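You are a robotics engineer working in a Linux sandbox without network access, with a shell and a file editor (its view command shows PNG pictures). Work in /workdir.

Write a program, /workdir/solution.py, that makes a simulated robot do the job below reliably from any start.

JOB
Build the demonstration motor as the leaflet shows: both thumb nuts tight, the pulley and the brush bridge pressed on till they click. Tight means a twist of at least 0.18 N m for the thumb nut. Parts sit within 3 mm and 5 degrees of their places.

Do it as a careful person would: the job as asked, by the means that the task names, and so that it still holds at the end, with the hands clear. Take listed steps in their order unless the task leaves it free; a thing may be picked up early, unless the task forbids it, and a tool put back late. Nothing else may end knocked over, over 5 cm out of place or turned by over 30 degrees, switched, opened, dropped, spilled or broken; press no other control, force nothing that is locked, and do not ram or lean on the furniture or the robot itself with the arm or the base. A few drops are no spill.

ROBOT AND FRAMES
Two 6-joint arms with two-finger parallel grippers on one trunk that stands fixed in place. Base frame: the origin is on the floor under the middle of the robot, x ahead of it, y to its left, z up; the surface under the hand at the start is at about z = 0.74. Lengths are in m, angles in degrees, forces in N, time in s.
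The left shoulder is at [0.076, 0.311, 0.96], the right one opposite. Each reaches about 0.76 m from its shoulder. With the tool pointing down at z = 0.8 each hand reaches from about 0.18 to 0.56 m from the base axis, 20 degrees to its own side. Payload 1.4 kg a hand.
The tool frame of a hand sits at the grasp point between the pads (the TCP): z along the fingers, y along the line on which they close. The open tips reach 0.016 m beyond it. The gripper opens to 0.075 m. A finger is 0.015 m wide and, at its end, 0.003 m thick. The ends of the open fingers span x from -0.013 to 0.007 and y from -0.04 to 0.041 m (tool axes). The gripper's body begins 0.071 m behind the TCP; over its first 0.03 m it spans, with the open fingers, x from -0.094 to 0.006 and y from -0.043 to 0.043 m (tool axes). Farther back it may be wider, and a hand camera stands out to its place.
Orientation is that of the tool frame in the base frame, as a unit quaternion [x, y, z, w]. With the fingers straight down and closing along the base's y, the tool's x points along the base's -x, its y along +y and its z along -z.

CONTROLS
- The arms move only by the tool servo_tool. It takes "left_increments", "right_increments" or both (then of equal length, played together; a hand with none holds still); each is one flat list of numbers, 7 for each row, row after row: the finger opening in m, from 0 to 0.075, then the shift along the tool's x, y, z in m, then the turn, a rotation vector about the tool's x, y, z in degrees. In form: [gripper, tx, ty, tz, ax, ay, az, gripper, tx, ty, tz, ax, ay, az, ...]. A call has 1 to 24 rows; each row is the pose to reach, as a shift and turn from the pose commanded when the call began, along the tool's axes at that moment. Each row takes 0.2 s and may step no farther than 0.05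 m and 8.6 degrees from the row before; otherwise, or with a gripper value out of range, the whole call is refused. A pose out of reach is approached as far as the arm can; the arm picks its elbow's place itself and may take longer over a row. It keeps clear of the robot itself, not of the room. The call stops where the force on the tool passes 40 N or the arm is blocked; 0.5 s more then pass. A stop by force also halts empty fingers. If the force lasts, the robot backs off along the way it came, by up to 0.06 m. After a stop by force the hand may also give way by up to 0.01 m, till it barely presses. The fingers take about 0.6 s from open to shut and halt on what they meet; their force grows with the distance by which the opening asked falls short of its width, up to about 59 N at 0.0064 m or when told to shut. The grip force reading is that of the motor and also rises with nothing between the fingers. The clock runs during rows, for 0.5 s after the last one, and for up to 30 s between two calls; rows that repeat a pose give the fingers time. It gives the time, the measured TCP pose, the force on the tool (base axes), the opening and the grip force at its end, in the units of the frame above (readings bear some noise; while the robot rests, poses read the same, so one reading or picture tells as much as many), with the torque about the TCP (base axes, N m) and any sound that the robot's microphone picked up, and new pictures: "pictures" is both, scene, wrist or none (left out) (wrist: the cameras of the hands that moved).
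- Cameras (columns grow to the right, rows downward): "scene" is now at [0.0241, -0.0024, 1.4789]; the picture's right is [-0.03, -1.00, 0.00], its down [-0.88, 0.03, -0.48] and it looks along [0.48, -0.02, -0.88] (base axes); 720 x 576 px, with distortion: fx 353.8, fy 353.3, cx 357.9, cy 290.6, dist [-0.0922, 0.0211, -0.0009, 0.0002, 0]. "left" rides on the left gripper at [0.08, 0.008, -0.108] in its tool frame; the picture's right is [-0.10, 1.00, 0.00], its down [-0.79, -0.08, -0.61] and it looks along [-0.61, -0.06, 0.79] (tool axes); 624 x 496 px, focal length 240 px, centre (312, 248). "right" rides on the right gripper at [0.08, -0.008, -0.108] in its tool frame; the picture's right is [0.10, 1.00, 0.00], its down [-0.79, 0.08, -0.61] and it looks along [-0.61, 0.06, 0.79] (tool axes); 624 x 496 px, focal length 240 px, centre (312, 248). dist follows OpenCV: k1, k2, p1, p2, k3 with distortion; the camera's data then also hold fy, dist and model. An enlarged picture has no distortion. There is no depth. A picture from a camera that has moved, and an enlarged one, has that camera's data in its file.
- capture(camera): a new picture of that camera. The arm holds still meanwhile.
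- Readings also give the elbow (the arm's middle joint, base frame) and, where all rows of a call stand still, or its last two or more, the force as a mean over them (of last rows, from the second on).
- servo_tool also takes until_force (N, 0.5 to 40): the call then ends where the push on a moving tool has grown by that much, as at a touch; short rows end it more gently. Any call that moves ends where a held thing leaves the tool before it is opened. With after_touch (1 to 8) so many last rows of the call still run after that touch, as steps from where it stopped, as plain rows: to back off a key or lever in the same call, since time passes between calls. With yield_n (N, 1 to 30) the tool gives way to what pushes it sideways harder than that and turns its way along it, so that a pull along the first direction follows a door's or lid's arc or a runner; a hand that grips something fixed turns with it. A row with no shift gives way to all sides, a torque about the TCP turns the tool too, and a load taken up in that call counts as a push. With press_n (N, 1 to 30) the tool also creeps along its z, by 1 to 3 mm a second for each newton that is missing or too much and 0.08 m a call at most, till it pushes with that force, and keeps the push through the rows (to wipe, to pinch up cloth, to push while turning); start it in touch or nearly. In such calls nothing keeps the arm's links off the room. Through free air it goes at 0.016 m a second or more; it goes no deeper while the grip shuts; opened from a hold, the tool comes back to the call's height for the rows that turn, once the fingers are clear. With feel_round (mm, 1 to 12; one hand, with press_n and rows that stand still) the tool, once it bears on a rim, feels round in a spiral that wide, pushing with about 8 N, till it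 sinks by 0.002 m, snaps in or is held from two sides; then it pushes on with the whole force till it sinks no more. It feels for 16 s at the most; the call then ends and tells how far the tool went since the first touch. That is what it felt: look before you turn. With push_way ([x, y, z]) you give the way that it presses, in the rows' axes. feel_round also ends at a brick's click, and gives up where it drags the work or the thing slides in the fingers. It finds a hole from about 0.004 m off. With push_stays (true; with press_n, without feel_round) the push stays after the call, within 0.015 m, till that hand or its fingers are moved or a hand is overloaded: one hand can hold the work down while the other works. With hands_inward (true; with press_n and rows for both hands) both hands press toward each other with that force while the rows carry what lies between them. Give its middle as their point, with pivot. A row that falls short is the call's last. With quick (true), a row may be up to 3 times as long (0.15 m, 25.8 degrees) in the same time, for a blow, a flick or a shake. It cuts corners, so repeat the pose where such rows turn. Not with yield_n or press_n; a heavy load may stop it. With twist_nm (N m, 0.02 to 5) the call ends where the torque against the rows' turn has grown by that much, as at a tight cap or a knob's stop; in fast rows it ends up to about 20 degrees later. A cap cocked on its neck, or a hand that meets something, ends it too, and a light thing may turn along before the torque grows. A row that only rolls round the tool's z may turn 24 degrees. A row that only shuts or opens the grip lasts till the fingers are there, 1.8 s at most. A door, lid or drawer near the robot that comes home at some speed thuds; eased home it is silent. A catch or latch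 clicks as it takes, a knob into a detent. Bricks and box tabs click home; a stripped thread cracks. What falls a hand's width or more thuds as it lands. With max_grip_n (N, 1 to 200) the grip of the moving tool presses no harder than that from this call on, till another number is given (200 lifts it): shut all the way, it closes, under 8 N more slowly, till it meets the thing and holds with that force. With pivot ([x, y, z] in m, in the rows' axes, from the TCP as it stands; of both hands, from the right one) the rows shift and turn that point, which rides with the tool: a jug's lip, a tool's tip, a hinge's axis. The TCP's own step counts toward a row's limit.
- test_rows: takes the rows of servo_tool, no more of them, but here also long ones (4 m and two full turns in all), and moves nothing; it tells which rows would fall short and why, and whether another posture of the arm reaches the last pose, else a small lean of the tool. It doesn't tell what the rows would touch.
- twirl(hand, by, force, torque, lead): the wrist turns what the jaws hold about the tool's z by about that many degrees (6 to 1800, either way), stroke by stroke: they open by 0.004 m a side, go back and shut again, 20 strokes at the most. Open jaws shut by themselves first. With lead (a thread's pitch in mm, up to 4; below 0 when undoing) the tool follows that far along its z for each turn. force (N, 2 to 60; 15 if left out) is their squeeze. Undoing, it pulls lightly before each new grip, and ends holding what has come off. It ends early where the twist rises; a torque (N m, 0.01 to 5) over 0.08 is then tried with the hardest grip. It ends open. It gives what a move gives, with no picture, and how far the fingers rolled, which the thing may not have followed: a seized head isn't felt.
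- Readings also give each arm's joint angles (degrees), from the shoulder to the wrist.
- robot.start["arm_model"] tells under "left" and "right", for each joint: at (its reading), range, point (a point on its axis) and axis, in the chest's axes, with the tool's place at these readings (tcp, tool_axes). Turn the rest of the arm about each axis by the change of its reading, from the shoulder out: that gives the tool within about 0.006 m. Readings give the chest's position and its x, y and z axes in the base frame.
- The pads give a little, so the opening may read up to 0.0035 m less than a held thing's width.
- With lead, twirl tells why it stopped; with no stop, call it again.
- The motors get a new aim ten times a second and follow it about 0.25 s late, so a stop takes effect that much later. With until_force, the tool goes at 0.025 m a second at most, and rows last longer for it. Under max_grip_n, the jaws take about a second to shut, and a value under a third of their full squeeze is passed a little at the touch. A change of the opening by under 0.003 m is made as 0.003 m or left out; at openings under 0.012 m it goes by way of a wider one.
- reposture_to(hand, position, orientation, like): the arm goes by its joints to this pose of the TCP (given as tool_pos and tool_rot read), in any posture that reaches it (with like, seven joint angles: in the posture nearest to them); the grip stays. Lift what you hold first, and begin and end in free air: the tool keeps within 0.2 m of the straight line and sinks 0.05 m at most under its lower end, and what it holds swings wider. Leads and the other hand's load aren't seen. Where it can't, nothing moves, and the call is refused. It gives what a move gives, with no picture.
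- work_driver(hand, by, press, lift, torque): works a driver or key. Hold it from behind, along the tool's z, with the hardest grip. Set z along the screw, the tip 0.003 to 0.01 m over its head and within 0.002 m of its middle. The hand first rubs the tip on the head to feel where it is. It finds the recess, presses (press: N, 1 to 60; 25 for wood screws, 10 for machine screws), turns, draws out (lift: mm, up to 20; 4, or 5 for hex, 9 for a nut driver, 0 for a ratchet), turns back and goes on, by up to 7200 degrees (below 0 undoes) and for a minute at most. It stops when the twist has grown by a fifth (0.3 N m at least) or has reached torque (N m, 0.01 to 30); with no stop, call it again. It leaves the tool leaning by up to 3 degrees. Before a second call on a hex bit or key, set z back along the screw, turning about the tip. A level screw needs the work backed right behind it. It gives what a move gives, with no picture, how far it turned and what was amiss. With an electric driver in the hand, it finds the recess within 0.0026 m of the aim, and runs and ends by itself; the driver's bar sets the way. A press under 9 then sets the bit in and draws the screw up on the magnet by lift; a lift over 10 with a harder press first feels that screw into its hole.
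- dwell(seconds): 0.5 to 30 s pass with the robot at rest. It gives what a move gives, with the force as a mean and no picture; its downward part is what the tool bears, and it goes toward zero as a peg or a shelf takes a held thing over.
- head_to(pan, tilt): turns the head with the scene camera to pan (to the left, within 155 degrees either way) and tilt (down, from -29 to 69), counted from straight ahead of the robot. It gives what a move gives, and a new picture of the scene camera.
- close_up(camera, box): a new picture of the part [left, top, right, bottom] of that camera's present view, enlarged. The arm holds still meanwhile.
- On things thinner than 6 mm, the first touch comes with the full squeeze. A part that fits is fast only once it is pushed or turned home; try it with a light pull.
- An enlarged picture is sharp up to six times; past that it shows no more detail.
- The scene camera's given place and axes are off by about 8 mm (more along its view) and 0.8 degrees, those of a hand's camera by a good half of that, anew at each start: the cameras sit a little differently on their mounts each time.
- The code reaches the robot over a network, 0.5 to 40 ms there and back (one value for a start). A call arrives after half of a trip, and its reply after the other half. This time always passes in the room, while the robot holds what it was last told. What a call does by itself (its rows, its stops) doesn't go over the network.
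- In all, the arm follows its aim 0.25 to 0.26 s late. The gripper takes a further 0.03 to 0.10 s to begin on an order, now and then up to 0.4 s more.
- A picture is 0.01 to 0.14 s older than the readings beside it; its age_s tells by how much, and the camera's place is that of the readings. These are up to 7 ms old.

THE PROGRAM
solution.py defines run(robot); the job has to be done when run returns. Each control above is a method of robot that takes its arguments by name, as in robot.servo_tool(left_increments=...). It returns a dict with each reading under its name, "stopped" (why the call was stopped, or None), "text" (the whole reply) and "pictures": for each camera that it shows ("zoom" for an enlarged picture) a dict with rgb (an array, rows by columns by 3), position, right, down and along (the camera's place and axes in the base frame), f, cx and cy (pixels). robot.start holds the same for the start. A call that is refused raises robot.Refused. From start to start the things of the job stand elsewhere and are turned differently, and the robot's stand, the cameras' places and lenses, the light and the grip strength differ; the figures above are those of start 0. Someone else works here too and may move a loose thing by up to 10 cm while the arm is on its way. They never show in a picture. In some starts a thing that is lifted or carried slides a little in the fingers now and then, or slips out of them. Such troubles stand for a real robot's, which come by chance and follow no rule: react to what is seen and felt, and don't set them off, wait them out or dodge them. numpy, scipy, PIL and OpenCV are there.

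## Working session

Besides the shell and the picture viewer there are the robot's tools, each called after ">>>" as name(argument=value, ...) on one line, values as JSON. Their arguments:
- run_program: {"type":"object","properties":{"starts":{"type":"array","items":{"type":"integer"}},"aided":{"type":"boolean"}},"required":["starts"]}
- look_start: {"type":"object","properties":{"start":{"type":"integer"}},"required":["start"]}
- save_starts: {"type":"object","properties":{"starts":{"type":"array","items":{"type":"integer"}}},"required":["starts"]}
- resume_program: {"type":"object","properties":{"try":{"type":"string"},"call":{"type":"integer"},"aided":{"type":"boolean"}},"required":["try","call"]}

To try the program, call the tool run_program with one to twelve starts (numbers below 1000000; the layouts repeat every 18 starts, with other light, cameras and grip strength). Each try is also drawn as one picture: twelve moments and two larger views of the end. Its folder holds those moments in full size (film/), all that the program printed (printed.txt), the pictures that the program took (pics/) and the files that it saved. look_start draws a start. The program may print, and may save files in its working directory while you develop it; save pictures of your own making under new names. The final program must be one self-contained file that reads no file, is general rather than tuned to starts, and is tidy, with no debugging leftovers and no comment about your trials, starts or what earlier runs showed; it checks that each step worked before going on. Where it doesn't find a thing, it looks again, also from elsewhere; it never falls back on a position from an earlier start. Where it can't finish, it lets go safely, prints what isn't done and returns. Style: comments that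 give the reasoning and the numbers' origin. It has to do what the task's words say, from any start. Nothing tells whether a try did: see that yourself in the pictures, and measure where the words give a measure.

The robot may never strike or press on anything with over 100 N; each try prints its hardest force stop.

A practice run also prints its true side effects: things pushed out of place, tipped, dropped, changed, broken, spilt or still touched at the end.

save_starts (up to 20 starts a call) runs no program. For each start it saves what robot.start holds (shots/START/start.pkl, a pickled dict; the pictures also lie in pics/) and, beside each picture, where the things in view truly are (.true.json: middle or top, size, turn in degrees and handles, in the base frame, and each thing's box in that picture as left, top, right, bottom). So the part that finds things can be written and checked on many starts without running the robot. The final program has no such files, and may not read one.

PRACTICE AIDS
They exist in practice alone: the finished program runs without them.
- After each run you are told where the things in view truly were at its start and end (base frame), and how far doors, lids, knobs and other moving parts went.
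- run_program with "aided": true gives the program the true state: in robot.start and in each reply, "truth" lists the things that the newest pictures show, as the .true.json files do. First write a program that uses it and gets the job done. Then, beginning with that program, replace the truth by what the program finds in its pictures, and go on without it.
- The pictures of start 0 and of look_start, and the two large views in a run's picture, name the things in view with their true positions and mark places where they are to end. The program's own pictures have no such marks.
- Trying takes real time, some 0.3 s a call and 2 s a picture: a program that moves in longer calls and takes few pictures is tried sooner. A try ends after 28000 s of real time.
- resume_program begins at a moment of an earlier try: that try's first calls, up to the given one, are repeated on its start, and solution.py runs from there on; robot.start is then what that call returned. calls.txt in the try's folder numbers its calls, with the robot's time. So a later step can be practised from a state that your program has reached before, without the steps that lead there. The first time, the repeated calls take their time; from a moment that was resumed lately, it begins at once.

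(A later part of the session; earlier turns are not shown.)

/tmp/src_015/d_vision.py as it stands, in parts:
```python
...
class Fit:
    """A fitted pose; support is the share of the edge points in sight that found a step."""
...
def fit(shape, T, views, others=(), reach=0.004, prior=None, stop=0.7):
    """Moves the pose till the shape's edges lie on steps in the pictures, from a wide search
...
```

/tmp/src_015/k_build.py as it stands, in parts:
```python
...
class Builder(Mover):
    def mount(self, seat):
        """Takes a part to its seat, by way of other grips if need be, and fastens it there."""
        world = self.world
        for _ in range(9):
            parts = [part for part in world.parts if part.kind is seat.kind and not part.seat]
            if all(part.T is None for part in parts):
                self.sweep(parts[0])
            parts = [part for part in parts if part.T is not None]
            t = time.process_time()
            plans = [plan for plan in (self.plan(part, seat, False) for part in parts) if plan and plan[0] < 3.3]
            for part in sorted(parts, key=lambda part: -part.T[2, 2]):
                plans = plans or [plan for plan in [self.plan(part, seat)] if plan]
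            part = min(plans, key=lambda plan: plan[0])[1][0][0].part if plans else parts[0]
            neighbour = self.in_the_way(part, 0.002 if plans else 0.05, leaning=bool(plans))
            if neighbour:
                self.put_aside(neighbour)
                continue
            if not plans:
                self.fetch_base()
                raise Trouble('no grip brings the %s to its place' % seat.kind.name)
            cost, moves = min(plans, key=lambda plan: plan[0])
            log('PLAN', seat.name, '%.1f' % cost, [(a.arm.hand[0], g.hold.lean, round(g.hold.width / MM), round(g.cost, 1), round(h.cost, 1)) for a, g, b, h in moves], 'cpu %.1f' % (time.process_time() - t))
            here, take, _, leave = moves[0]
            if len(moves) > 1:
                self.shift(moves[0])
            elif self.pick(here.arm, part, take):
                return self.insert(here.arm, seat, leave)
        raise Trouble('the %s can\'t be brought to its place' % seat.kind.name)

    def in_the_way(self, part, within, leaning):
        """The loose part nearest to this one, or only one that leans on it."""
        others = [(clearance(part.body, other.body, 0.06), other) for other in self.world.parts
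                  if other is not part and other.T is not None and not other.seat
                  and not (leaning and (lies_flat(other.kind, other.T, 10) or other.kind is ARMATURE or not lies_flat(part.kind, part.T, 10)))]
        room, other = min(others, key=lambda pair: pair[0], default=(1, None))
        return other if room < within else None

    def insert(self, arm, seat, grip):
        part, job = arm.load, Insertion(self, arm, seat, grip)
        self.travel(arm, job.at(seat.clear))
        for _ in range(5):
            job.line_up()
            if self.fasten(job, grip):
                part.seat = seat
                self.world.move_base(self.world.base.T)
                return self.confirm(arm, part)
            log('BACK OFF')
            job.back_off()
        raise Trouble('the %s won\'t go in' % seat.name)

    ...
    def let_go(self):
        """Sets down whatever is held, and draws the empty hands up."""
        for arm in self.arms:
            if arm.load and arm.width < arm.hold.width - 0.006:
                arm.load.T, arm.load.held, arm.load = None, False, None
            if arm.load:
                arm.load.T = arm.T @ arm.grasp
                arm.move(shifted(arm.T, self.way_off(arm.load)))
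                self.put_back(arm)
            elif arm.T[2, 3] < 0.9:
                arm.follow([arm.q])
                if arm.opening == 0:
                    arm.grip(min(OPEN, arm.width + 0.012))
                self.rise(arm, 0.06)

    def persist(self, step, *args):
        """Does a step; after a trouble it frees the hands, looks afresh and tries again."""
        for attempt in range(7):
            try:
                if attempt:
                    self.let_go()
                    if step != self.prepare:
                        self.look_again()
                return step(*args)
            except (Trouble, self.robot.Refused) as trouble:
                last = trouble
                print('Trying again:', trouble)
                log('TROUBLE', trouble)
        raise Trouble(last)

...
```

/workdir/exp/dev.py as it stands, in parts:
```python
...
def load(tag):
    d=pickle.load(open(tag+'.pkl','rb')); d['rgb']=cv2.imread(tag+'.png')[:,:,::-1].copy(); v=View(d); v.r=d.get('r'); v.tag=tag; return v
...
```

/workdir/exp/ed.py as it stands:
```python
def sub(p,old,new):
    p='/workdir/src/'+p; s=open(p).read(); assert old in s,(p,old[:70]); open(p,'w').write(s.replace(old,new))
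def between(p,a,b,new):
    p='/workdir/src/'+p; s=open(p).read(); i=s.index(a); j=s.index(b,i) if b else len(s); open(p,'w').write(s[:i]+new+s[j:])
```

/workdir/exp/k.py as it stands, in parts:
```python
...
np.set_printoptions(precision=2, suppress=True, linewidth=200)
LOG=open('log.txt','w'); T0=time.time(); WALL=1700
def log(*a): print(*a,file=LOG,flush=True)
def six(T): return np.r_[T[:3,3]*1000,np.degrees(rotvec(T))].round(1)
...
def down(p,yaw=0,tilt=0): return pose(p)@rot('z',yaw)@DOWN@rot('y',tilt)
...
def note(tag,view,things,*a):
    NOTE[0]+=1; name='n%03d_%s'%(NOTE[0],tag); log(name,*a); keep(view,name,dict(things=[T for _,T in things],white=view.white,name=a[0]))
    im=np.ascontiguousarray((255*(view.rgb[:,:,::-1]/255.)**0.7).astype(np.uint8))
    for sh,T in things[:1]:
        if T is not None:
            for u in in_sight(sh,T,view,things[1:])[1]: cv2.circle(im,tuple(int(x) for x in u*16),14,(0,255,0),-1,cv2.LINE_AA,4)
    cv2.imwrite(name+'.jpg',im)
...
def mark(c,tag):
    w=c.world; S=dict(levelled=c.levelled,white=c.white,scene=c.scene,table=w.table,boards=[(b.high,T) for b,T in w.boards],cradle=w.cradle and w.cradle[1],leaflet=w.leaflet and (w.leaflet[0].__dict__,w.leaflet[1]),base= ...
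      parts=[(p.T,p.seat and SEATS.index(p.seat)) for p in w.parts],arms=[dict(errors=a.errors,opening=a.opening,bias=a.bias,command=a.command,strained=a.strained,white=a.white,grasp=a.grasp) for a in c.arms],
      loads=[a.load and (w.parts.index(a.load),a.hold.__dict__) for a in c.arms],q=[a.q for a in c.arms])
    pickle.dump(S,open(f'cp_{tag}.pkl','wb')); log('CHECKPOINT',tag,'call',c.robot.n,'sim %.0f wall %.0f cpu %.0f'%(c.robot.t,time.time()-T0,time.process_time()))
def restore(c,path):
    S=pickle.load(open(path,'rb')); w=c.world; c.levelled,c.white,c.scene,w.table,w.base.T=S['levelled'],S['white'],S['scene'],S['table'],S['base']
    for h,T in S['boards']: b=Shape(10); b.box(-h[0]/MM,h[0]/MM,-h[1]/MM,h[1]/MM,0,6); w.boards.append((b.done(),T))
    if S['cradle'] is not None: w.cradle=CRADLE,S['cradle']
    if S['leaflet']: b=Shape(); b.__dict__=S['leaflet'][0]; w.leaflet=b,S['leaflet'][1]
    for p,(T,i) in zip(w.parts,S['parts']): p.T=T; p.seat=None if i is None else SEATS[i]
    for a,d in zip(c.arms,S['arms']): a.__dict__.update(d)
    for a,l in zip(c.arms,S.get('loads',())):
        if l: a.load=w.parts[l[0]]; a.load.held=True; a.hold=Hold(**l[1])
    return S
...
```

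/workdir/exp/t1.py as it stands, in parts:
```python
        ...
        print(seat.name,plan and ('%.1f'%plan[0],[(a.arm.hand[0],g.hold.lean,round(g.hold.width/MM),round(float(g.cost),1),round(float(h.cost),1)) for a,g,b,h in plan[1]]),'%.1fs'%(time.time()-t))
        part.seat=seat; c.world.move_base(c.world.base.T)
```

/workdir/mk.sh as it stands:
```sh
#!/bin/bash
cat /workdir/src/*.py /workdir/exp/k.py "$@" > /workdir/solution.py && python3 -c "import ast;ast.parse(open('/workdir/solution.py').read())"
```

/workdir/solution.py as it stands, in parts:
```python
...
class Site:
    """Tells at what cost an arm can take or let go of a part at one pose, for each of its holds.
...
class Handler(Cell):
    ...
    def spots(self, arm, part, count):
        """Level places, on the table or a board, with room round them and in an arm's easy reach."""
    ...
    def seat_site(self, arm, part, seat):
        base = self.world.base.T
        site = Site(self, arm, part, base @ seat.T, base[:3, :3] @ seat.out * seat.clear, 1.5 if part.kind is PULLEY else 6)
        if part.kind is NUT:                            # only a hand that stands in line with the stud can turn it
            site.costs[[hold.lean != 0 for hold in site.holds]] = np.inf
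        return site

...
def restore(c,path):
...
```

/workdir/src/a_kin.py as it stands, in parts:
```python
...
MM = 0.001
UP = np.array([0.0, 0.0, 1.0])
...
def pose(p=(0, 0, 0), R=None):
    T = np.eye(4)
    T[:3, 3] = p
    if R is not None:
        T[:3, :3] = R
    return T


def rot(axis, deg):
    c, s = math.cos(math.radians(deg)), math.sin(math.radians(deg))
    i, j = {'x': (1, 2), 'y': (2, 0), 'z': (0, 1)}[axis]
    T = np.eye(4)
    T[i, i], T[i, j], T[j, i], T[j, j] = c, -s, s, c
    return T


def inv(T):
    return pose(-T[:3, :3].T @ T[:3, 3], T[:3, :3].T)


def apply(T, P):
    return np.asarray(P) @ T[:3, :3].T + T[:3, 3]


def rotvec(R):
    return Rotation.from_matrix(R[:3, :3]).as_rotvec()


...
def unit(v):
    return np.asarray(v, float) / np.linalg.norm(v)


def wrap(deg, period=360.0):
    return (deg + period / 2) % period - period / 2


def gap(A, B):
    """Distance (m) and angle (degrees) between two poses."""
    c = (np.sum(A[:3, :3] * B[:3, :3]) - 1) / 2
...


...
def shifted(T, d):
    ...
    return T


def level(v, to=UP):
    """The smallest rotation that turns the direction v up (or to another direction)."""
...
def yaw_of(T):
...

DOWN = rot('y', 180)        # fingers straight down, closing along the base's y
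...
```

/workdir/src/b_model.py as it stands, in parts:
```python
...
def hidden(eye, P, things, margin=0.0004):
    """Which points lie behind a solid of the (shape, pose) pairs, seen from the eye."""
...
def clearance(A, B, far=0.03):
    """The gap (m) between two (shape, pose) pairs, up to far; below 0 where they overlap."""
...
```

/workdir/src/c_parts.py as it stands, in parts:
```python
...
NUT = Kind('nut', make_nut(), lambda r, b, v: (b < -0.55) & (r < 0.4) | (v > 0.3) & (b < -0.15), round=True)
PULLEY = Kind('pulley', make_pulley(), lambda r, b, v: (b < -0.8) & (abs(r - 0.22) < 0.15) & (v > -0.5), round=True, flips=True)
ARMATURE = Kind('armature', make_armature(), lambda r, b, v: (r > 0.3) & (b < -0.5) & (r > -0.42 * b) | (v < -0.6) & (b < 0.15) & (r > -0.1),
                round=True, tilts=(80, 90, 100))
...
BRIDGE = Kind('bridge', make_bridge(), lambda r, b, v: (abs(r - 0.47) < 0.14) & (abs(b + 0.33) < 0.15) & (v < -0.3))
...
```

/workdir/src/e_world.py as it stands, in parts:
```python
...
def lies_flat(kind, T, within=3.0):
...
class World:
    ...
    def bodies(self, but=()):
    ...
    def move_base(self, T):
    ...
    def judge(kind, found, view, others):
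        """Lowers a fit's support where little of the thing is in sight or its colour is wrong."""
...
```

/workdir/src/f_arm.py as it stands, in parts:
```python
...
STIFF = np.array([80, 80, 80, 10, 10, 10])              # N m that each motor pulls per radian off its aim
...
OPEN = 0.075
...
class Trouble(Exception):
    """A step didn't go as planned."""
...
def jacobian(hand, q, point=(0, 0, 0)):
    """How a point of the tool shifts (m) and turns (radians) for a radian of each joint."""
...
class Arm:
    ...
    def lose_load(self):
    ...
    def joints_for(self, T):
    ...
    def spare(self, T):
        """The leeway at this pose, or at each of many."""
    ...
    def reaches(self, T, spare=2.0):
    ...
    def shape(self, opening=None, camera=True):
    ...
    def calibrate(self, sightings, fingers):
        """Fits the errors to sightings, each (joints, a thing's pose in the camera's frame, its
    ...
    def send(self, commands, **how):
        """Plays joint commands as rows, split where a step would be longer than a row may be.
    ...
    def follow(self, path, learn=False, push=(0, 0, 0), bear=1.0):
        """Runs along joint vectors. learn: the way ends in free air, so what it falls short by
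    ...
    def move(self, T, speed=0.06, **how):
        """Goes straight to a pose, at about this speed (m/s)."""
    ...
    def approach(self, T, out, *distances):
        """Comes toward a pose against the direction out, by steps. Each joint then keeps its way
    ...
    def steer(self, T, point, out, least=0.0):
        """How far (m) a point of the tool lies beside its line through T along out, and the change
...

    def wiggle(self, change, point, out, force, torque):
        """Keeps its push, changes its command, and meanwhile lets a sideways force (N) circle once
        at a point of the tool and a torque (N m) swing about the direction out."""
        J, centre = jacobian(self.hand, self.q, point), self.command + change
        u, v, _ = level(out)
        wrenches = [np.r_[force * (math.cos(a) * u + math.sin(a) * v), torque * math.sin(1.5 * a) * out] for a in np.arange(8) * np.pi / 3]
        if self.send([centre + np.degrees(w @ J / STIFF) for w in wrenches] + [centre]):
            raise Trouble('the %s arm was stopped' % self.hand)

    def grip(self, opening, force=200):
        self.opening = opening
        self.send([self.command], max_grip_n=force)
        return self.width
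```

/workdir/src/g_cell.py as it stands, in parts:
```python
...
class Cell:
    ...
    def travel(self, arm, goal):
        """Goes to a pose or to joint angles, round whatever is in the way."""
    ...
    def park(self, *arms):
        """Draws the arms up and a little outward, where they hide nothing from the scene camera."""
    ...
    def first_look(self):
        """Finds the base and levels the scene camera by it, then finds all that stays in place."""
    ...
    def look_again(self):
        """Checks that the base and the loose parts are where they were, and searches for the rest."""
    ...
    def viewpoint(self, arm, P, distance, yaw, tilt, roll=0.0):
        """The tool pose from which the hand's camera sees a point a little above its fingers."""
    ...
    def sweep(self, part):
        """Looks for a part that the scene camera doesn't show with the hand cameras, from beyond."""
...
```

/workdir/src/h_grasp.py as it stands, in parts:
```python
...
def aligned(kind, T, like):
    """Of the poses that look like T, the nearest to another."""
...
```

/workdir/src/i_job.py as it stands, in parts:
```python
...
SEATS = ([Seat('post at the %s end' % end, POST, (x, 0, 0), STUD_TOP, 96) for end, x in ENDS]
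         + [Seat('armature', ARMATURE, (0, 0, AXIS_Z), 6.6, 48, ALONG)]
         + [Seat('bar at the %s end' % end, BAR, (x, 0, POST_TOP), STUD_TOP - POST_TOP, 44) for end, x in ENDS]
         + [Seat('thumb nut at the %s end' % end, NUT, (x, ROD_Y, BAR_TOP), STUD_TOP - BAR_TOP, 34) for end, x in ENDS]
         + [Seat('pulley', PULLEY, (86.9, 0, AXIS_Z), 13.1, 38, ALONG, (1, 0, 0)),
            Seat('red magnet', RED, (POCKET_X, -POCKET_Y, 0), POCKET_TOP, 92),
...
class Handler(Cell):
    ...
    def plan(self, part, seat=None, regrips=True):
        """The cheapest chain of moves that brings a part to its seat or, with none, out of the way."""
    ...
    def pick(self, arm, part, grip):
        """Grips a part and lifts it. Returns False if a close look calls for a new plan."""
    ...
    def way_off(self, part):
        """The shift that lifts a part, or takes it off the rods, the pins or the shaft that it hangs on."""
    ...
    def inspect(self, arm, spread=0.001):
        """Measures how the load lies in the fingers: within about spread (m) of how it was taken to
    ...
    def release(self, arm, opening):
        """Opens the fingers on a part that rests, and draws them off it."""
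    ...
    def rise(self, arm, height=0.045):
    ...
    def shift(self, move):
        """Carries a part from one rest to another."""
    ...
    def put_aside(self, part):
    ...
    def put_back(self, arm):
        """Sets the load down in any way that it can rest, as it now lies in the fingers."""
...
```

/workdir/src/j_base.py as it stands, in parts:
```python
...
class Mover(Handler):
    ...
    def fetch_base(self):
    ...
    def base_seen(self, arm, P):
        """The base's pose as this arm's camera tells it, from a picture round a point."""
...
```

```bash
cd /workdir; cat > src/k_insert.py <<'E'


# ---------------------------------------------------------------- putting a part in its seat

class Insertion:
    """Brings the part in a hand along its line into its seat. Each look measures the part and the
    base with the same camera, so the arm's own errors drop out, all but a millimetre or two."""

    # What to do each time that the part sticks: wiggle it, look again, or set it on anew so many mm aside.
    REMEDIES = ('wiggle', 'look', 'wiggle', (1.3, 0), (-1.3, 0), (0, 1.3), (0, -1.3), 'wiggle', (2.4, 0), (-2.4, 0), (0, 2.4), (0, -2.4))

    def __init__(self, cell, arm, seat, place):
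        self.cell, self.arm, self.seat, self.place = cell, arm, seat, place     # place: the seat, turned as suits the grip
        self.aside = np.zeros(3)
        self.aim(cell.world.base.T)

    def aim(self, base):
        self.base, self.G, self.out = base, base @ self.place @ inv(self.arm.grasp), base[:3, :3] @ self.seat.out
        self.nose = apply(inv(self.G) @ base, self.seat.T[:3, 3])       # what enters first, in the tool's frame

    def look(self):
        self.cell.inspect(self.arm)
        self.aim(self.cell.base_seen(self.arm, apply(self.cell.world.base.T, self.seat.T[:3, 3])))

    def left(self):
        return (apply(self.arm.T, self.nose) - apply(self.G, self.nose)) @ self.out

    def at(self, left):
        return shifted(self.G, left * self.out + self.aside)

    def state(self):
        return np.r_[(apply(self.arm.T, self.nose) - apply(self.G, self.nose)) @ self.cell.world.base.T[:3, :3] / MM, np.degrees(rotvec(self.arm.T @ inv(self.G))) @ self.cell.world.base.T[:3, :3]].round(1)

    def line_up(self):
        """From clear of everything to 3 mm before the first touch."""
        arm, entry, self.aside = self.arm, self.seat.entry, np.zeros(3)
        self.look()
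        if not (arm.reaches(self.G, -2) and arm.reaches(self.at(self.left()), -2)):
            raise Trouble('the %s lies badly in the fingers' % self.seat.kind.name)
        arm.move(self.at(self.left() - 0.004), learn=True)
        if self.left() > entry + 0.04:                  # magnets and bridge pass close by the armature
            self.trim(0.001)
        arm.approach(self.G, self.out, *np.arange(self.left() - 0.008, entry + 0.02, -0.016), entry + 0.014, entry + 0.009)
        self.look()
        arm.approach(self.G, self.out, entry + 0.005)
        self.trim(0.0007)
        log('lined', self.state())

    def trim(self, within):
        for _ in range(3):
            beside, change = self.arm.steer(self.G, self.nose, self.out)
            if beside < within and np.abs(change).max() < 0.6:
                break
            self.arm.follow([self.arm.q + 0.8 * change])

    def feed(self, depth, tries=len(REMEDIES), near=0.0):
        """Goes on till no more than depth (m) is left, pushing with about 4 N at most; within near
        (m) of its seat it tries only three remedies. Returns whether it got there."""
        arm, stuck = self.arm, 0
        for _ in range(45):
            before = self.left()
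            if before < depth or stuck > (3 if before < near else tries) or arm.steer(self.G, self.nose, self.out)[0] > 0.007:
                break
            if stuck:
                remedy = self.REMEDIES[stuck - 1]
                before += self.free(remedy, before)
                stuck = 0 if before - self.left() > 0.0012 else stuck + 1
            else:
                remedy, step = '', min(0.012 if before < self.seat.entry - 0.014 else 0.005, before + 0.003)
                arm.move(self.at(before - step), 0.03, bear=1.0 - 0.5 * (before < near))
                stuck = int(before - self.left() < 0.45 * step)
            log('  feed', remedy, stuck, self.state(), arm.force)
        return self.left() < max(depth, near)

    def free(self, remedy, left):
        """Tries to free a part that sticks. Returns by how much a new look has changed what is left."""
        arm, change = self.arm, 0.0
        if remedy == 'wiggle':
            arm.wiggle(arm.steer(self.at(0), self.nose, self.out, 0.001)[1], self.nose, self.out, 1.3, 0.15, 2.5)
            return change
        if remedy == 'look':
            self.look()
            change, remedy = self.left() - left, (0, 0)
        # A picture tells least along the camera's line of sight, so that way is tried first.
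        first = unit(np.cross(self.G[:3, 1], self.out))
        self.aside = (remedy[0] * first + remedy[1] * np.cross(self.out, first)) * MM
        arm.move(self.at(left + change + 0.0035), 0.03)
        arm.move(self.at(left + change - 0.004), 0.015)
        return change

    def back_off(self):
        for pull in (0, 0, 2, 4, 6):
            if self.left() < self.seat.clear - 0.006:
                self.arm.move(self.at(self.seat.clear), 0.04, push=pull * self.out)
        self.arm.follow([self.arm.q])

    def lower(self):
        """Seats a part that only has to rest in its place. The last millimetres it finds by its weight."""
        if not self.feed(0.0012, near=0.0065 if self.seat.kind is ARMATURE else 0.0045):
            return False
        self.arm.move(self.at(min(self.left(), 0.001) - 0.003), bear=0)
        log('  home', self.state(), self.arm.force)
        return True

    def press(self, most):
        """Pushes harder and harder, up to most (N), till the part clicks home."""
        arm = self.arm
        for force in range(2, most + 1, 2):
            if not arm.clicked:
                arm.move(self.at(self.left() - 0.002), push=-force * self.out)
                log('  press', force, self.state(), arm.force, arm.clicked)
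        arm.follow([arm.q] * 3)
        return arm.clicked


class Wrench:
    """Turns a thumb nut about its stud, stroke by stroke, with the fingers straight down."""

    TOOL = pose((0, 0, 0.021)) @ DOWN                   # fingertips 5 mm over the bar: on the nut's head, high or low
    WIDE = 0.048                                        # 11 mm a side clear of the nut

    def __init__(self, arm, seat, base, tool=TOOL):
        self.arm, self.seat, self.base, self.tool = arm, seat, base, tool
        # The longest run of yaws in reach, clockwise from above, in which the wrist rolls one way.
        yaws = np.arange(0, -720, -15)
        poses = np.array([self.at(yaw) for yaw in yaws])
        fine = np.minimum(arm.spare(poses), arm.spare(shifted(poses, 0.03 * UP))) > 4
        runs = [list(yaws[i:i + n]) for n in range(15, 0, -2) for i in range(24) if fine[i:i + n].all()]
        self.yaws = max(runs, key=lambda run: (len(run), min(arm.spare(self.at(yaw)) for yaw in run)), default=[])

    def at(self, yaw):
        return self.base @ self.seat.T @ rot('z', yaw) @ self.tool

    def yaw(self):
        """The hand's yaw, counted as those of the stroke are."""
        middle = np.mean(self.yaws)
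        return middle - wrap(yaw_of(self.at(middle) @ inv(self.arm.T)))

    def turn(self, yaws, push=0.0, **how):
        """Turns through these yaws while it pushes down (N). Returns whether the twist stopped it."""
        arm = self.arm
        commands, _ = arm.commands([arm.joints_for(self.at(yaw)) for yaw in yaws], -push * UP, 0)
        stopped = arm.send(commands + commands[-1:], quick=True, **how)
        log('  turn', round(self.yaw() - yaws[-1], 1), six(inv(self.at(self.yaw())) @ arm.T), arm.force, arm.torque, 'w %.1f' % (arm.width / MM), stopped)
        if stopped and 'twist' not in stopped:
            raise Trouble('the %s arm was stopped: %s' % (arm.hand, stopped))
        return bool(stopped)

    def go_back(self):
        self.arm.grip(self.WIDE)
        self.turn([yaw for yaw in self.yaws[::-1] if yaw > self.yaw() + 5] or self.yaws[:1])

    def take_hold(self, force):
        if abs(self.arm.grip(0.0, force) - 0.025) > 0.003:
            raise Trouble('the fingers don\'t close on the %s' % self.seat.name)

    def run_down(self):
        """Spins the nut down in a light grip, which slips before it can do harm."""
        for stroke in range(2 + int(2700 / np.ptp(self.yaws))):
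            self.take_hold(12)
            stopped = self.turn(self.yaws[1:], 2.0 * (stroke < 2), twist_nm=0.08)
            self.go_back()
            if stopped:
                return

    def draw_tight(self, torque):
        """Leans on the nut with this torque (N m) in the hardest grip, till it turns no more."""
        arm, still = self.arm, 0
        self.take_hold(200)
        for _ in range(40):
            before = self.yaw()
            if before < self.yaws[-1]:
                break
            arm.follow([arm.joints_for(self.at(before - 0.5))], push=(0, 0, 0, 0, 0, -torque))
            log('  tight', torque, round(self.yaw() - before, 2), round(self.yaw() - self.yaws[0], 1), six(inv(self.at(self.yaw())) @ arm.T), arm.force, arm.torque)
            still = still + 1 if before - self.yaw() < 0.25 else 0
            if still == 2:
                break
        arm.follow([arm.q])
        return still == 2
E
git mv 2>/dev/null; mv src/k_build.py /tmp/k_build_old.py; cat > src/l_build.py <<'E'


# ---------------------------------------------------------------- building the motor

TIGHT = 0.36        # N m: twice what is asked, since the joints' friction may take up to 0.15 of it


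class Builder(Mover):
    def fit_part(self, seat):
        """One step of the leaflet; after a trouble it goes on from where the part has got to."""
        part = next((part for part in self.world.parts if part.seat is seat), None) or self.mount(seat)
        if seat.kind is NUT and not part.fastened:
            self.tighten(part)
        self.confirm(part)

    def mount(self, seat):
        """Takes a part to its seat, by way of other grips if need be."""
        world = self.world
        for _ in range(9):
            parts = [part for part in world.parts if part.kind is seat.kind and not part.seat]
            if all(part.T is None for part in parts):
                self.sweep(parts[0])
            parts = [part for part in parts if part.on_base is not None] or [part for part in parts if part.T is not None]
            t = time.process_time()
            plans = [plan for plan in (self.plan(part, seat, False) for part in parts) if plan and plan[0] < 3.3]
            for part in sorted(parts, key=lambda part: -part.T[2, 2]):
                plans = plans or [plan for plan in [self.plan(part, seat)] if plan]
            part = min(plans, key=lambda plan: plan[0])[1][0][0].part if plans else parts[0]
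            neighbour = self.in_the_way(part, 0.002 if plans else 0.05, leaning=bool(plans))
            if neighbour:
                self.put_aside(neighbour)
                continue
            if not plans:
                self.fetch_base()
                raise Trouble('no grip brings the %s to its place' % seat.kind.name)
            cost, moves = min(plans, key=lambda plan: plan[0])
            log('PLAN', seat.name, '%.1f' % cost, [(a.arm.hand[0], g.hold.lean, round(g.hold.width / MM), round(g.cost, 1), round(h.cost, 1)) for a, g, b, h in moves], 'cpu %.1f' % (time.process_time() - t))
            here, take, _, leave = moves[0]
            if len(moves) > 1:
                self.shift(moves[0])
            elif self.pick(here.arm, part, take):
                self.insert(here.arm, seat, leave)
                return part
        raise Trouble('the %s can\'t be brought to its place' % seat.kind.name)

    def in_the_way(self, part, within, leaning):
        """The loose part nearest to this one, or only one that leans on it."""
        others = [(clearance(part.body, other.body, 0.06), other) for other in self.world.parts
                  if other is not part and other.T is not None and other.on_base is None
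                  and not (leaning and (lies_flat(other.kind, other.T, 10) or other.kind is ARMATURE or not lies_flat(part.kind, part.T, 10)))]
        room, other = min(others, key=lambda pair: pair[0], default=(1, None))
        return other if room < within else None

    def insert(self, arm, seat, grip):
        part, base, self.trying = arm.load, self.world.base.T, grip.T
        place = inv(base) @ grip.T @ inv(grip.hold.G)
        if part.kind is NUT:                            # it goes on with the wrist turned back for the first stroke
            wrench = Wrench(arm, seat, base, inv(arm.grasp))
            if len(wrench.yaws) < 7:
                raise Trouble('the nut lies badly in the fingers')
            place = seat.T @ rot('z', wrench.yaws[0])
        job = Insertion(self, arm, seat, place)
        self.travel(arm, job.at(seat.clear))
        for _ in range(4):
            job.line_up()
            if self.start_nut(job, wrench) if part.kind is NUT else self.press_on(job) if part.kind in (PULLEY, BRIDGE) else job.lower():
                part.seat, part.on_base, part.fastened = seat, seat.T, arm.clicked and part.kind in (PULLEY, BRIDGE)
                self.release(arm, Wrench.WIDE if part.kind is NUT else grip.opening)
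                return self.world.move_base(self.world.base.T)
            log('BACK OFF')
            job.back_off()
        raise Trouble('the %s won\'t go in' % seat.name)

    def press_on(self, job):
        job.arm.clicked = False
        if not job.feed(job.seat.entry - 0.005):
            return False
        mark(self, 'press_' + job.seat.kind.name)
        job.feed(0.002, 3)
        job.press(20)
        return True

    def start_nut(self, job, wrench):
        """Sets the nut on its stud and gives it a first turn; a light pull tells if the thread has caught."""
        arm = job.arm
        if not job.feed(job.seat.entry - 0.001, 7):
            return False
        arm.move(job.at(job.left() - 0.003), 0.03)
        log('  on stud', job.state(), arm.force)
        wrench.base, wrench.tool = job.base, pose(job.left() * UP) @ inv(arm.grasp)
        wrench.turn(wrench.yaws[1:], 3.0, twist_nm=0.15)
        height = arm.T[2, 3]
        arm.move(shifted(arm.T, 0.006 * UP), 0.03)
        log('  pull', round((arm.T[2, 3] - height) / MM, 1), arm.force)
        if arm.T[2, 3] - height < 0.003:
            return True
        wrench.tool = pose(0.015 * UP) @ wrench.tool
        arm.move(wrench.at(wrench.yaw()))
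        wrench.turn(wrench.yaws[::-1])
        return False

    def tighten(self, part):
        seat, world = part.seat, self.world
        wrench = max((Wrench(arm, seat, world.base.T) for arm in self.arms), key=lambda w: len(w.yaws) + 4 * (w.arm is self.nearest(part)))
        if len(wrench.yaws) < 5:
            raise Trouble('no hand can turn the %s' % seat.name)
        arm, start = wrench.arm, wrench.yaws[0]
        self.park(*(other for other in self.arms if other is not arm))
        if arm.opening != Wrench.WIDE:
            arm.grip(Wrench.WIDE)
        self.travel(arm, shifted(wrench.at(start), 0.035 * UP))
        wrench.base, found = self.examine(arm, part)
        if found.support < 0.45:
            self.unseat(part, None)
        arm.approach(wrench.at(start), UP, 0.02, 0.008, 0)
        mark(self, 'nut_%d' % SEATS.index(seat))
        wrench.run_down()
        for _ in range(3):
            if not part.fastened:
                part.fastened = wrench.draw_tight(TIGHT)
                wrench.go_back()
        self.rise(arm)
        if not part.fastened:
            raise Trouble('the %s doesn\'t get tight' % seat.name)

    def nearest(self, part):
        return min(self.arms, key=lambda arm: np.linalg.norm(arm.T[:3, 3] - part.middle))

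    def examine(self, arm, part):
        """The base's pose and the fit of a part in its seat, as this arm's camera sees them."""
        kind, seat, world = part.kind, part.seat, self.world
        base = self.base_seen(arm, part.middle)
        view = arm.look(part.middle, kind.radius + 0.015, arm.white)
        others = [(shape, base @ inv(world.base.T) @ T) for shape, T in world.bodies([part])] + [(arm.shape(camera=False), arm.T)]
        found = Fit(None, -1)
        for out in (0, 0.004, 0.009):
            if found.support < 0.8:
                guess = shifted(base @ seat.T, base[:3, :3] @ seat.out * out)
                new = fit(kind.shape, guess, [view], others, 0.003, (guess, (0.002, 0.002, 0.002, 3, 3, 20 if kind.round else 3)))
                new = world.judge(kind, new, view, others)
                found = new if new.support > found.support + 0.04 else found
        note('seated', view, [(kind.shape, found.T)] + others, kind.name, '%.2f' % found.support, found.count, (apply(inv(base) @ found.T, kind.middle) - apply(seat.T, kind.middle)).round(4) / MM, six(inv(base) @ found.T @ inv(seat.T))[3:])
        return base, found

    def vantages(self, part):
        """Arms and poses from which to look at a part on the base, each from another side."""
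        options = [(arm, self.viewpoint(arm, part.middle, 0.19, yaw, tilt)) for arm in self.arms for tilt in (10, -15) for yaw in range(0, 360, 30)]
        options = [(arm, T) for arm, T in options if arm.reaches(T, 5) and self.room(arm, T) > 0.02]
        P, others, chosen = apply(part.T, part.kind.shape.filling), self.world.bodies([part]), []
        for arm, T in sorted(options, key=lambda o: hidden((o[1] @ o[0].mount)[:3, 3], P, others).mean() + 0.3 * gap(o[0].T, o[1])[0]):
            if all(gap(T, S)[1] > 50 for _, S in chosen):
                chosen.append((arm, T))
        return chosen[:2]

    def confirm(self, part):
        """Measures how a part sits, and looks from other sides before it believes bad news."""
        kind, seat, arm, seen = part.kind, part.seat, self.nearest(part), []
        views = [(arm, None)] * int(np.linalg.norm(arm.T[:3, 3] - part.middle) < 0.13)
        for arm, T in itertools.chain(views, (view for _ in [0] for view in self.vantages(part))):
            if T is not None:
                self.park(*(other for other in self.arms if other is not arm))
                self.travel(arm, T)
            base, found = self.examine(arm, part)
            if found.support > 0.55:
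                sits = aligned(kind, inv(base) @ found.T, seat.T)
                off = apply(sits, kind.middle) - apply(seat.T, kind.middle)
                if off @ seat.out < 0.0022 and np.linalg.norm(off) < 0.0035 and gap(sits, seat.T)[1] < 4:
                    return
                seen.append(sits)
        self.unseat(part, seen[-1] if seen else None)

    def unseat(self, part, on_base):
        name = part.seat.name
        part.seat, part.on_base, part.T, part.fastened = None, on_base, None, False
        self.world.move_base(self.world.base.T)
        raise Trouble('the %s doesn\'t sit in its place' % name)

    # ---- the whole job

    def prepare(self):
        self.first_look()
        for arm in self.arms:
            self.calibrate(arm, 4)
            self.park(arm)

    def let_go(self):
        """Sets down whatever is held, and draws the empty hands up."""
        for arm in self.arms:
            if arm.load and arm.width < arm.hold.width - 0.006:
                arm.lose_load()
            if arm.load:
                arm.load.T = arm.T @ arm.grasp
                arm.move(shifted(arm.T, self.way_off(arm.load)))
                self.put_back(arm)
            elif arm.T[2, 3] < 0.9:
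                arm.follow([arm.q])
                if arm.opening == 0:
                    arm.grip(min(OPEN, arm.width + 0.012))
                self.rise(arm, 0.06)

    def persist(self, step, *args):
        """Does a step; after a trouble it frees the hands, looks afresh and tries again."""
        for attempt in range(7):
            try:
                if attempt:
                    self.let_go()
                    if step != self.prepare:
                        self.look_again()
                return step(*args)
            except (Trouble, self.robot.Refused) as trouble:
                last = trouble
                if self.trying is not None:
                    self.shunned.append(self.trying)
                self.trying = None
                print('Trying again:', trouble)
                log('TROUBLE', trouble)
        raise Trouble(last)

    def build(self):
        self.persist(self.prepare)
        mark(self, 'cal')
        self.persist(self.fetch_base)
        mark(self, 'base')
        for seat in SEATS:
            self.shunned = []
            self.persist(self.fit_part, seat)
            mark(self, str(SEATS.index(seat)))
        self.park()
E
cat > /tmp/e2.py <<'E'
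import sys; sys.path.insert(0,'/workdir/exp')
from ed import *
between('f_arm.py',"    def wiggle(","    def grip(",'''    def wiggle(self, change, point, out, force, torque, easing):
        """Changes its command, and meanwhile eases its push by so much (N), lets a sideways force (N)
        circle once at a point of the tool and a torque (N m) swing about the direction out."""
        J, centre = jacobian(self.hand, self.q, point), self.command + change
        u, v, _ = level(out)
        wrenches = [np.r_[force * (math.cos(a) * u + math.sin(a) * v) + easing * math.sin(a / 3) * out, torque * math.sin(1.5 * a) * out]
                    for a in np.arange(1, 12) * np.pi / 4]
        if self.send([centre + np.degrees(w @ J / STIFF) for w in wrenches] + [centre]):
            raise Trouble('the %s arm was stopped' % self.hand)

''')
s=open('/workdir/exp/k.py').read()
s=s.replace("parts=[(p.T,p.seat and SEATS.index(p.seat)) for p in w.parts]","parts=[(p.T,p.seat and SEATS.index(p.seat)) for p in w.parts],fastened=[p.fastened for p in w.parts]")
s=s.replace("p.T=T; p.seat=None if i is None else SEATS[i]","p.T=T; p.seat=None if i is None else SEATS[i]; p.on_base=p.seat and p.seat.T\n    for p,f in zip(w.parts,S.get('fastened',())): p.fastened=f\n    w.walls=w.table[w.table[:,0]>-0.5]\n    for a in c.arms: a.walls=w.walls")
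s=s.replace("WALL=1700","WALL=2600")
open('/workdir/exp/k.py','w').write(s)
s=open('/workdir/lg').read().replace("'^cal\\|^drag'","'^cal\\|^drag\\|^sync'"); open('/workdir/lg','w').write(s)
E
python3 /tmp/e2.py; cat lg; ./mk.sh exp/full.py; sed -i 's/part.seat=seat; /part.seat=seat; part.on_base=seat.T; /' exp/t1.py; python3 exp/t1.py 015_start{0,4,5,9,12,13}/cp_cal.pkl | sed 's/np.float64//g' | cut -c1-170
```

```text
#!/bin/bash
# lg RUN [from-regex] [n]
sed 's/  */ /g; s/np.float64//g' runs/$1/log.txt | grep -v 'joints allow a turn about the tool.s z of: [^,]*, [^,]*$' | grep -v "'stops so far: [0-9]*'\]$" | sed 's/"[a-z]* joints allow[^"]*",* *//' | grep -v '^cal\|^drag\|^sync' | cut -c1-200 | awk -v p="${2:-.}" '$0~p{f=1} f' | head -${3:-100}
ik [ 54.02 -17.56  45.29 -56.11 106.59 -61.55] 180.0
GOAL [408. -39. 758.  -0.   0.  25.] [340.  45. 758.  -0.  -0.  -5.] ease -90 -> 20 []
goal t 0.2114264965057373
right [ 10.6   0.   20.    0.  175.    0. ]
post at the commutator end ('1.2', [('l', 0, 52, 0.0, 0.2)]) 0.0s
post at the pulley end ('1.3', [('l', -15, 52, 0.1, 0.2)]) 0.0s
armature ('1.5', [('r', -105, 44, 0.3, 0.2)]) 0.1s
bar at the commutator end ('2.0', [('l', -15, 52, 0.1, 0.4)]) 0.1s
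bar at the pulley end ('1.6', [('l', 0, 52, 0.0, 0.3)]) 0.0s
thumb nut at the commutator end ('1.0', [('l', 0, 26, 0.0, 0.0)]) 0.1s
thumb nut at the pulley end ('1.0', [('l', 0, 26, 0.0, 0.1)]) 0.0s
pulley ('6.3', [('r', -45, 34, 0.4, 1.5), ('r', -90, 34, 0.0, 1.6)]) 0.8s
red magnet ('1.3', [('r', -15, 50, 0.1, 0.3)]) 0.0s
blue magnet ('2.4', [('r', -15, 50, 0.1, 1.3)]) 0.2s
brush bridge ('6.5', [('r', -105, 52, 0.3, 0.1), ('r', -90, 52, 0.0, 0.0), ('r', -60, 52, 0.2, 0.8), ('r', -15, 52, 0.1, 0.3)]) 0.1s
GOAL [440.  -9. 758.   0.  -0. 167.] [355.  30. 758.   0.   0. 167.] ease -90 -> 4 []
goal t 0.20664191246032715
right [  13.4   -0.    20.  -179.8    0.     7.9]
post at the commutator end ('1.3', [('l', -15, 52, 0.1, 0.2)]) 0.0s
post at the pulley end ('1.2', [('l', 0, 52, 0.0, 0.2)]) 0.0s
armature ('1.1', [('r', 90, 44, 0.1, 0.0)]) 0.0s
bar at the commutator end ('1.8', [('l', -15, 52, 0.0, 0.2)]) 0.0s
bar at the pulley end ('1.9', [('l', -15, 52, 0.3, 0.5)]) 0.1s
thumb nut at the commutator end ('1.2', [('l', 0, 26, 0.1, 0.1)]) 0.1s
thumb nut at the pulley end ('3.0', [('l', 30, 26, 0.7, 0.2), ('l', 0, 26, 0.0, 0.1)]) 0.1s
pulley ('5.9', [('r', -45, 34, 0.4, 1.3), ('r', -90, 34, 0.0, 1.3)]) 0.7s
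red magnet ('1.3', [('r', -15, 50, 0.1, 0.2)]) 0.0s
blue magnet ('6.0', [('r', -105, 50, 0.1, 0.1), ('r', -60, 50, 0.7, 3.0)]) 0.2s
brush bridge ('4.8', [('r', -90, 52, 0.0, 0.0), ('r', -60, 52, 0.2, 0.8), ('r', -15, 52, 0.1, 0.4)]) 0.1s
GOAL [406.  41. 758.   0.   0. -10.] [340.  15. 758.   0.   0. -10.] ease -90 -> 21 []
goal t 0.2163987159729004
left [ 10.6   0.   20.    0.  175.    0. ]
post at the commutator end ('1.2', [('l', 0, 52, 0.0, 0.2)]) 0.0s
post at the pulley end ('1.1', [('l', 0, 52, 0.0, 0.1)]) 0.0s
armature ('1.0', [('r', -90, 44, 0.0, 0.0)]) 0.0s
bar at the commutator end ('2.2', [('l', 15, 52, 0.8, 0.2)]) 0.0s
bar at the pulley end ('1.3', [('l', 0, 52, 0.0, 0.0)]) 0.0s
thumb nut at the commutator end ('1.0', [('l', 0, 26, 0.0, 0.0)]) 0.0s
thumb nut at the pulley end ('2.5', [('l', 0, 26, 1.4, 0.0)]) 0.0s
pulley ('4.5', [('r', -135, 34, 0.4, 0.9), ('r', -90, 34, 0.3, 0.9)]) 1.2s
red magnet ('5.5', [('r', -90, 50, 0.0, 0.0), ('r', 90, 50, 0.0, 0.0), ('r', 45, 50, 0.4, 0.4), ('r', -15, 50, 0.1, 0.3)]) 0.2s
blue magnet ('2.3', [('r', -15, 50, 0.1, 1.3)]) 0.1s
brush bridge ('4.7', [('r', -90, 52, 0.0, 0.0), ('r', -60, 52, 0.2, 0.8), ('r', -15, 52, 0.1, 0.3)]) 0.1s
GOAL [423. -53. 758.   0.  -0. -79.] [280.   0. 758.   0.   0. -89.] ease -90 -> 17 []
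goal t 0.1872425079345703
right [  13.4   -0.    20.  -179.8    0.     7.9]
post at the commutator end ('1.0', [('l', 0, 52, 0.0, 0.0)]) 0.0s
post at the pulley end ('1.3', [('l', -15, 52, 0.1, 0.2)]) 0.0s
armature ('1.0', [('r', 90, 44, 0.0, 0.0)]) 0.0s
bar at the commutator end ('1.8', [('l', -15, 52, 0.1, 0.2)]) 0.0s
bar at the pulley end ('1.5', [('l', 0, 52, 0.0, 0.2)]) 0.0s
thumb nut at the commutator end ('1.0', [('l', 0, 26, 0.0, 0.0)]) 0.0s
thumb nut at the pulley end ('1.3', [('l', 0, 26, 0.0, 0.3)]) 0.1s
pulley None 0.8s
red magnet ('1.7', [('r', 0, 50, 0.1, 0.4)]) 0.1s
blue magnet ('7.2', [('r', -135, 50, 0.8, 0.4), ('r', -60, 50, 1.2, 0.8), ('r', 0, 50, 0.0, 0.7)]) 0.9s
brush bridge ('5.2', [('r', 90, 52, 0.0, 0.0), ('r', 45, 52, 0.4, 0.4), ('r', -15, 52, 0.3, 0.2)]) 0.1s
GOAL [ 512.   15.  758.   -0.   -0. -159.] [ 400.    0.  758.   -0.    0. -129.] ease -90 -> 8 []
goal t 0.17605853080749512
left [  17.5   -0.    20.6 -177.3    0.    31.3]
post at the commutator end ('6.0', [('l', -120, 52, 0.2, 0.2), ('l', 90, 52, 0.0, 0.0), ('l', 45, 52, 0.5, 0.4), ('l', 0, 52, 0.0, 0.0)]) 0.5s
post at the pulley end ('4.4', [('l', -90, 52, 0.0, 0.0), ('l', -60, 52, 0.2, 0.8), ('l', 0, 52, 0.0, 0.0)]) 0.1s
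armature ('1.1', [('r', 90, 44, 0.0, 0.0)]) 0.0s
bar at the commutator end ('1.3', [('l', 0, 52, 0.1, 0.0)]) 0.0s
bar at the pulley end ('1.3', [('l', 0, 52, 0.0, 0.0)]) 0.0s
thumb nut at the commutator end ('1.3', [('l', 0, 26, 0.0, 0.0)]) 0.1s
thumb nut at the pulley end ('1.3', [('l', 0, 26, 0.0, 0.1)]) 0.1s
pulley ('3.1', [('r', -150, 34, 0.2, 1.6)]) 0.0s
red magnet ('5.6', [('r', 105, 50, 0.1, 0.1), ('r', 45, 50, 0.5, 2.6)]) 0.1s
blue magnet ('5.7', [('r', -90, 50, 0.0, 0.0), ('r', -60, 50, 0.9, 1.0), ('r', 0, 50, 0.1, 0.7)]) 0.4s
brush bridge ('3.9', [('r', -60, 52, 0.6, 0.8), ('r', -15, 52, 0.1, 0.2)]) 0.2s
GOAL [ 395.  -21.  758.    0.   -0. -176.] [ 370.   15.  758.   -0.   -0. -176.] ease -43 -> 5 []
goal t 0.17242932319641113
left [  13.4   -0.    20.  -179.8    0.     7.9]
post at the commutator end ('1.3', [('l', -15, 52, 0.1, 0.2)]) 0.0s
post at the pulley end ('1.1', [('l', 0, 52, 0.0, 0.1)]) 0.0s
armature ('1.0', [('r', 90, 44, 0.0, 0.0)]) 0.0s
bar at the commutator end ('3.7', [('l', -30, 18, 0.2, 0.2), ('l', 0, 52, 0.0, 0.2)]) 0.4s
bar at the pulley end None 0.2sTraceback (most recent call last):
  File "/workdir/exp/t1.py", line 14, in <module>
    part=[p for p in c.world.parts if p.kind is seat.kind and not p.seat][0]; t=time.time(); plan=c.plan(part,seat)
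                                                                                                  ~~~~~~^^^^^^^^^^^
  File "<string>", line 1677, in plan
  File "<string>", line 1673, in nearer_arm
  File "<string>", line 717, in middle
  File "<string>", line 38, in apply
TypeError: 'NoneType' object is not subscriptable
```

```bash
cd /workdir; cat > exp/t3.py <<'E'
import os,sys; os.chdir('/tmp'); exec(open('/workdir/solution.py').read())
def log(*a): print(*a)
class Fake: Refused=Exception; start=pickle.load(open('/workdir/shots/0/start.pkl','rb'))
c=Builder(Fake); restore(c,'/workdir/runs/015_start9/cp_6.pkl')
seat=SEATS[7]; part=[p for p in c.world.parts if p.kind is PULLEY][0]
print(six(part.T), six(c.world.base.T))
for arm in c.arms:
    s=c.seat_site(arm,part,seat); s0=Site(c,arm,part,part.T)
    print(arm.hand,'seat',[(s.holds[h].lean,round(float(s.bounds[h].min()),1),s.grip(h) and round(float(s.grip(h).cost),1)) for h in range(0,len(s.holds),4) if np.isfinite(s.bounds[h].min())])
    print(arm.hand,'here',[(s.holds[h].lean,h%4,round(float(s0.bounds[h].min()),1),s0.grip(h) and round(float(s0.grip(h).cost),1)) for h in range(0,len(s.holds),1) if np.isfinite(s0.bounds[h].min())])
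    print(c.spots(arm,part,4))
for p in c.world.parts: print(p.kind.name, p.T is not None and six(p.T))
E
python3 exp/t3.py | cut -c1-900
```

```text
[ 456.7 -409.4  746.2   -0.4   -0.3   -2. ] [286.6  -8.  758.    0.    0.  -88.5]
left seat [(-150, 0.8, None), (-135, 0.4, None), (-120, 0.2, None), (-105, 0.1, 1.4), (-90, 0.3, 0.9), (30, 0.8, None), (45, 0.4, None), (60, 0.2, None), (75, 0.1, 1.4), (90, 0.3, 0.9)]
left here []
[array([0.42, 0.2 , 0.75]), array([0.42, 0.28, 0.75]), array([0.42, 0.38, 0.74]), array([0.4 , 0.46, 0.74])]
right seat [(-150, 0.8, None), (-135, 0.4, None), (-120, 0.2, 1.2), (-105, 0.1, None), (-90, 0.0, 1.7), (-75, 0.1, 1.3), (-60, 0.4, None), (-45, 0.5, None), (-30, 0.8, None), (30, 0.8, None), (45, 0.4, None), (60, 0.2, 1.2), (75, 0.1, None), (90, 0.0, 1.7), (105, 0.1, 1.3), (120, 0.4, None), (135, 0.5, None), (150, 0.8, None)]
right here [(-165, 2, 0.0, 0.1), (-165, 3, 0.0, 0.1), (-150, 2, 0.2, 0.2), (-150, 3, 0.2, 0.2), (-45, 3, 0.4, None), (-30, 3, 0.2, 0.2), (-15, 2, 0.0, 0.1), (-15, 3, 0.0, 0.1), (0, 1, 0.0, 0.6), (0, 2, 0.0, 0.5), (0, 3, 0.0, 0.3), (15, 2, 0.0, 0.1), (15, 3, 0.0, 0.1), (30, 2, 0.2, 0.2), (30, 3, 0.2, 0.2), (135, 3, 0.4, None), (150, 3, 0.2, 0.2), (165, 2, 0.0, 0.1), (165, 3, 0.0, 0.1), (180, 1, 0.0, 0.6), (180, 2, 0.0, 0.5), (180, 3, 0.0, 0.3)]
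[array([ 0.38, -0.5 ,  0.74]), array([ 0.32, -0.56,  0.74]), array([ 0.26, -0.6 ,  0.74]), array([ 0.44, -0.4 ,  0.75])]
armature [286.6  -8.  808.   68.1  70.  -68.1]
red magnet [ 298.2 -254.4  746.2   -0.    -0.7 -111.3]
blue magnet [ 525.1 -443.1  816.3   65.2  167.    -0.3]
post [284.7  62.  758.    0.    0.  -88.5]
post [288.5 -78.  758.    0.    0.  -88.5]
bridge [ 467.9 -298.   754.4  -31.1  -86.3  -31. ]
pulley [ 456.7 -409.4  746.2   -0.4   -0.3   -2. ]
bar [288.5 -78.  811.6   0.    0.  -88.5]
bar [284.7  62.  811.6   0.    0.  -88.5]
nut [304.5 -77.5 823.6   0.    0.  -88.5]
nut [300.7  62.4 823.6   0.    0.  -88.5]
```

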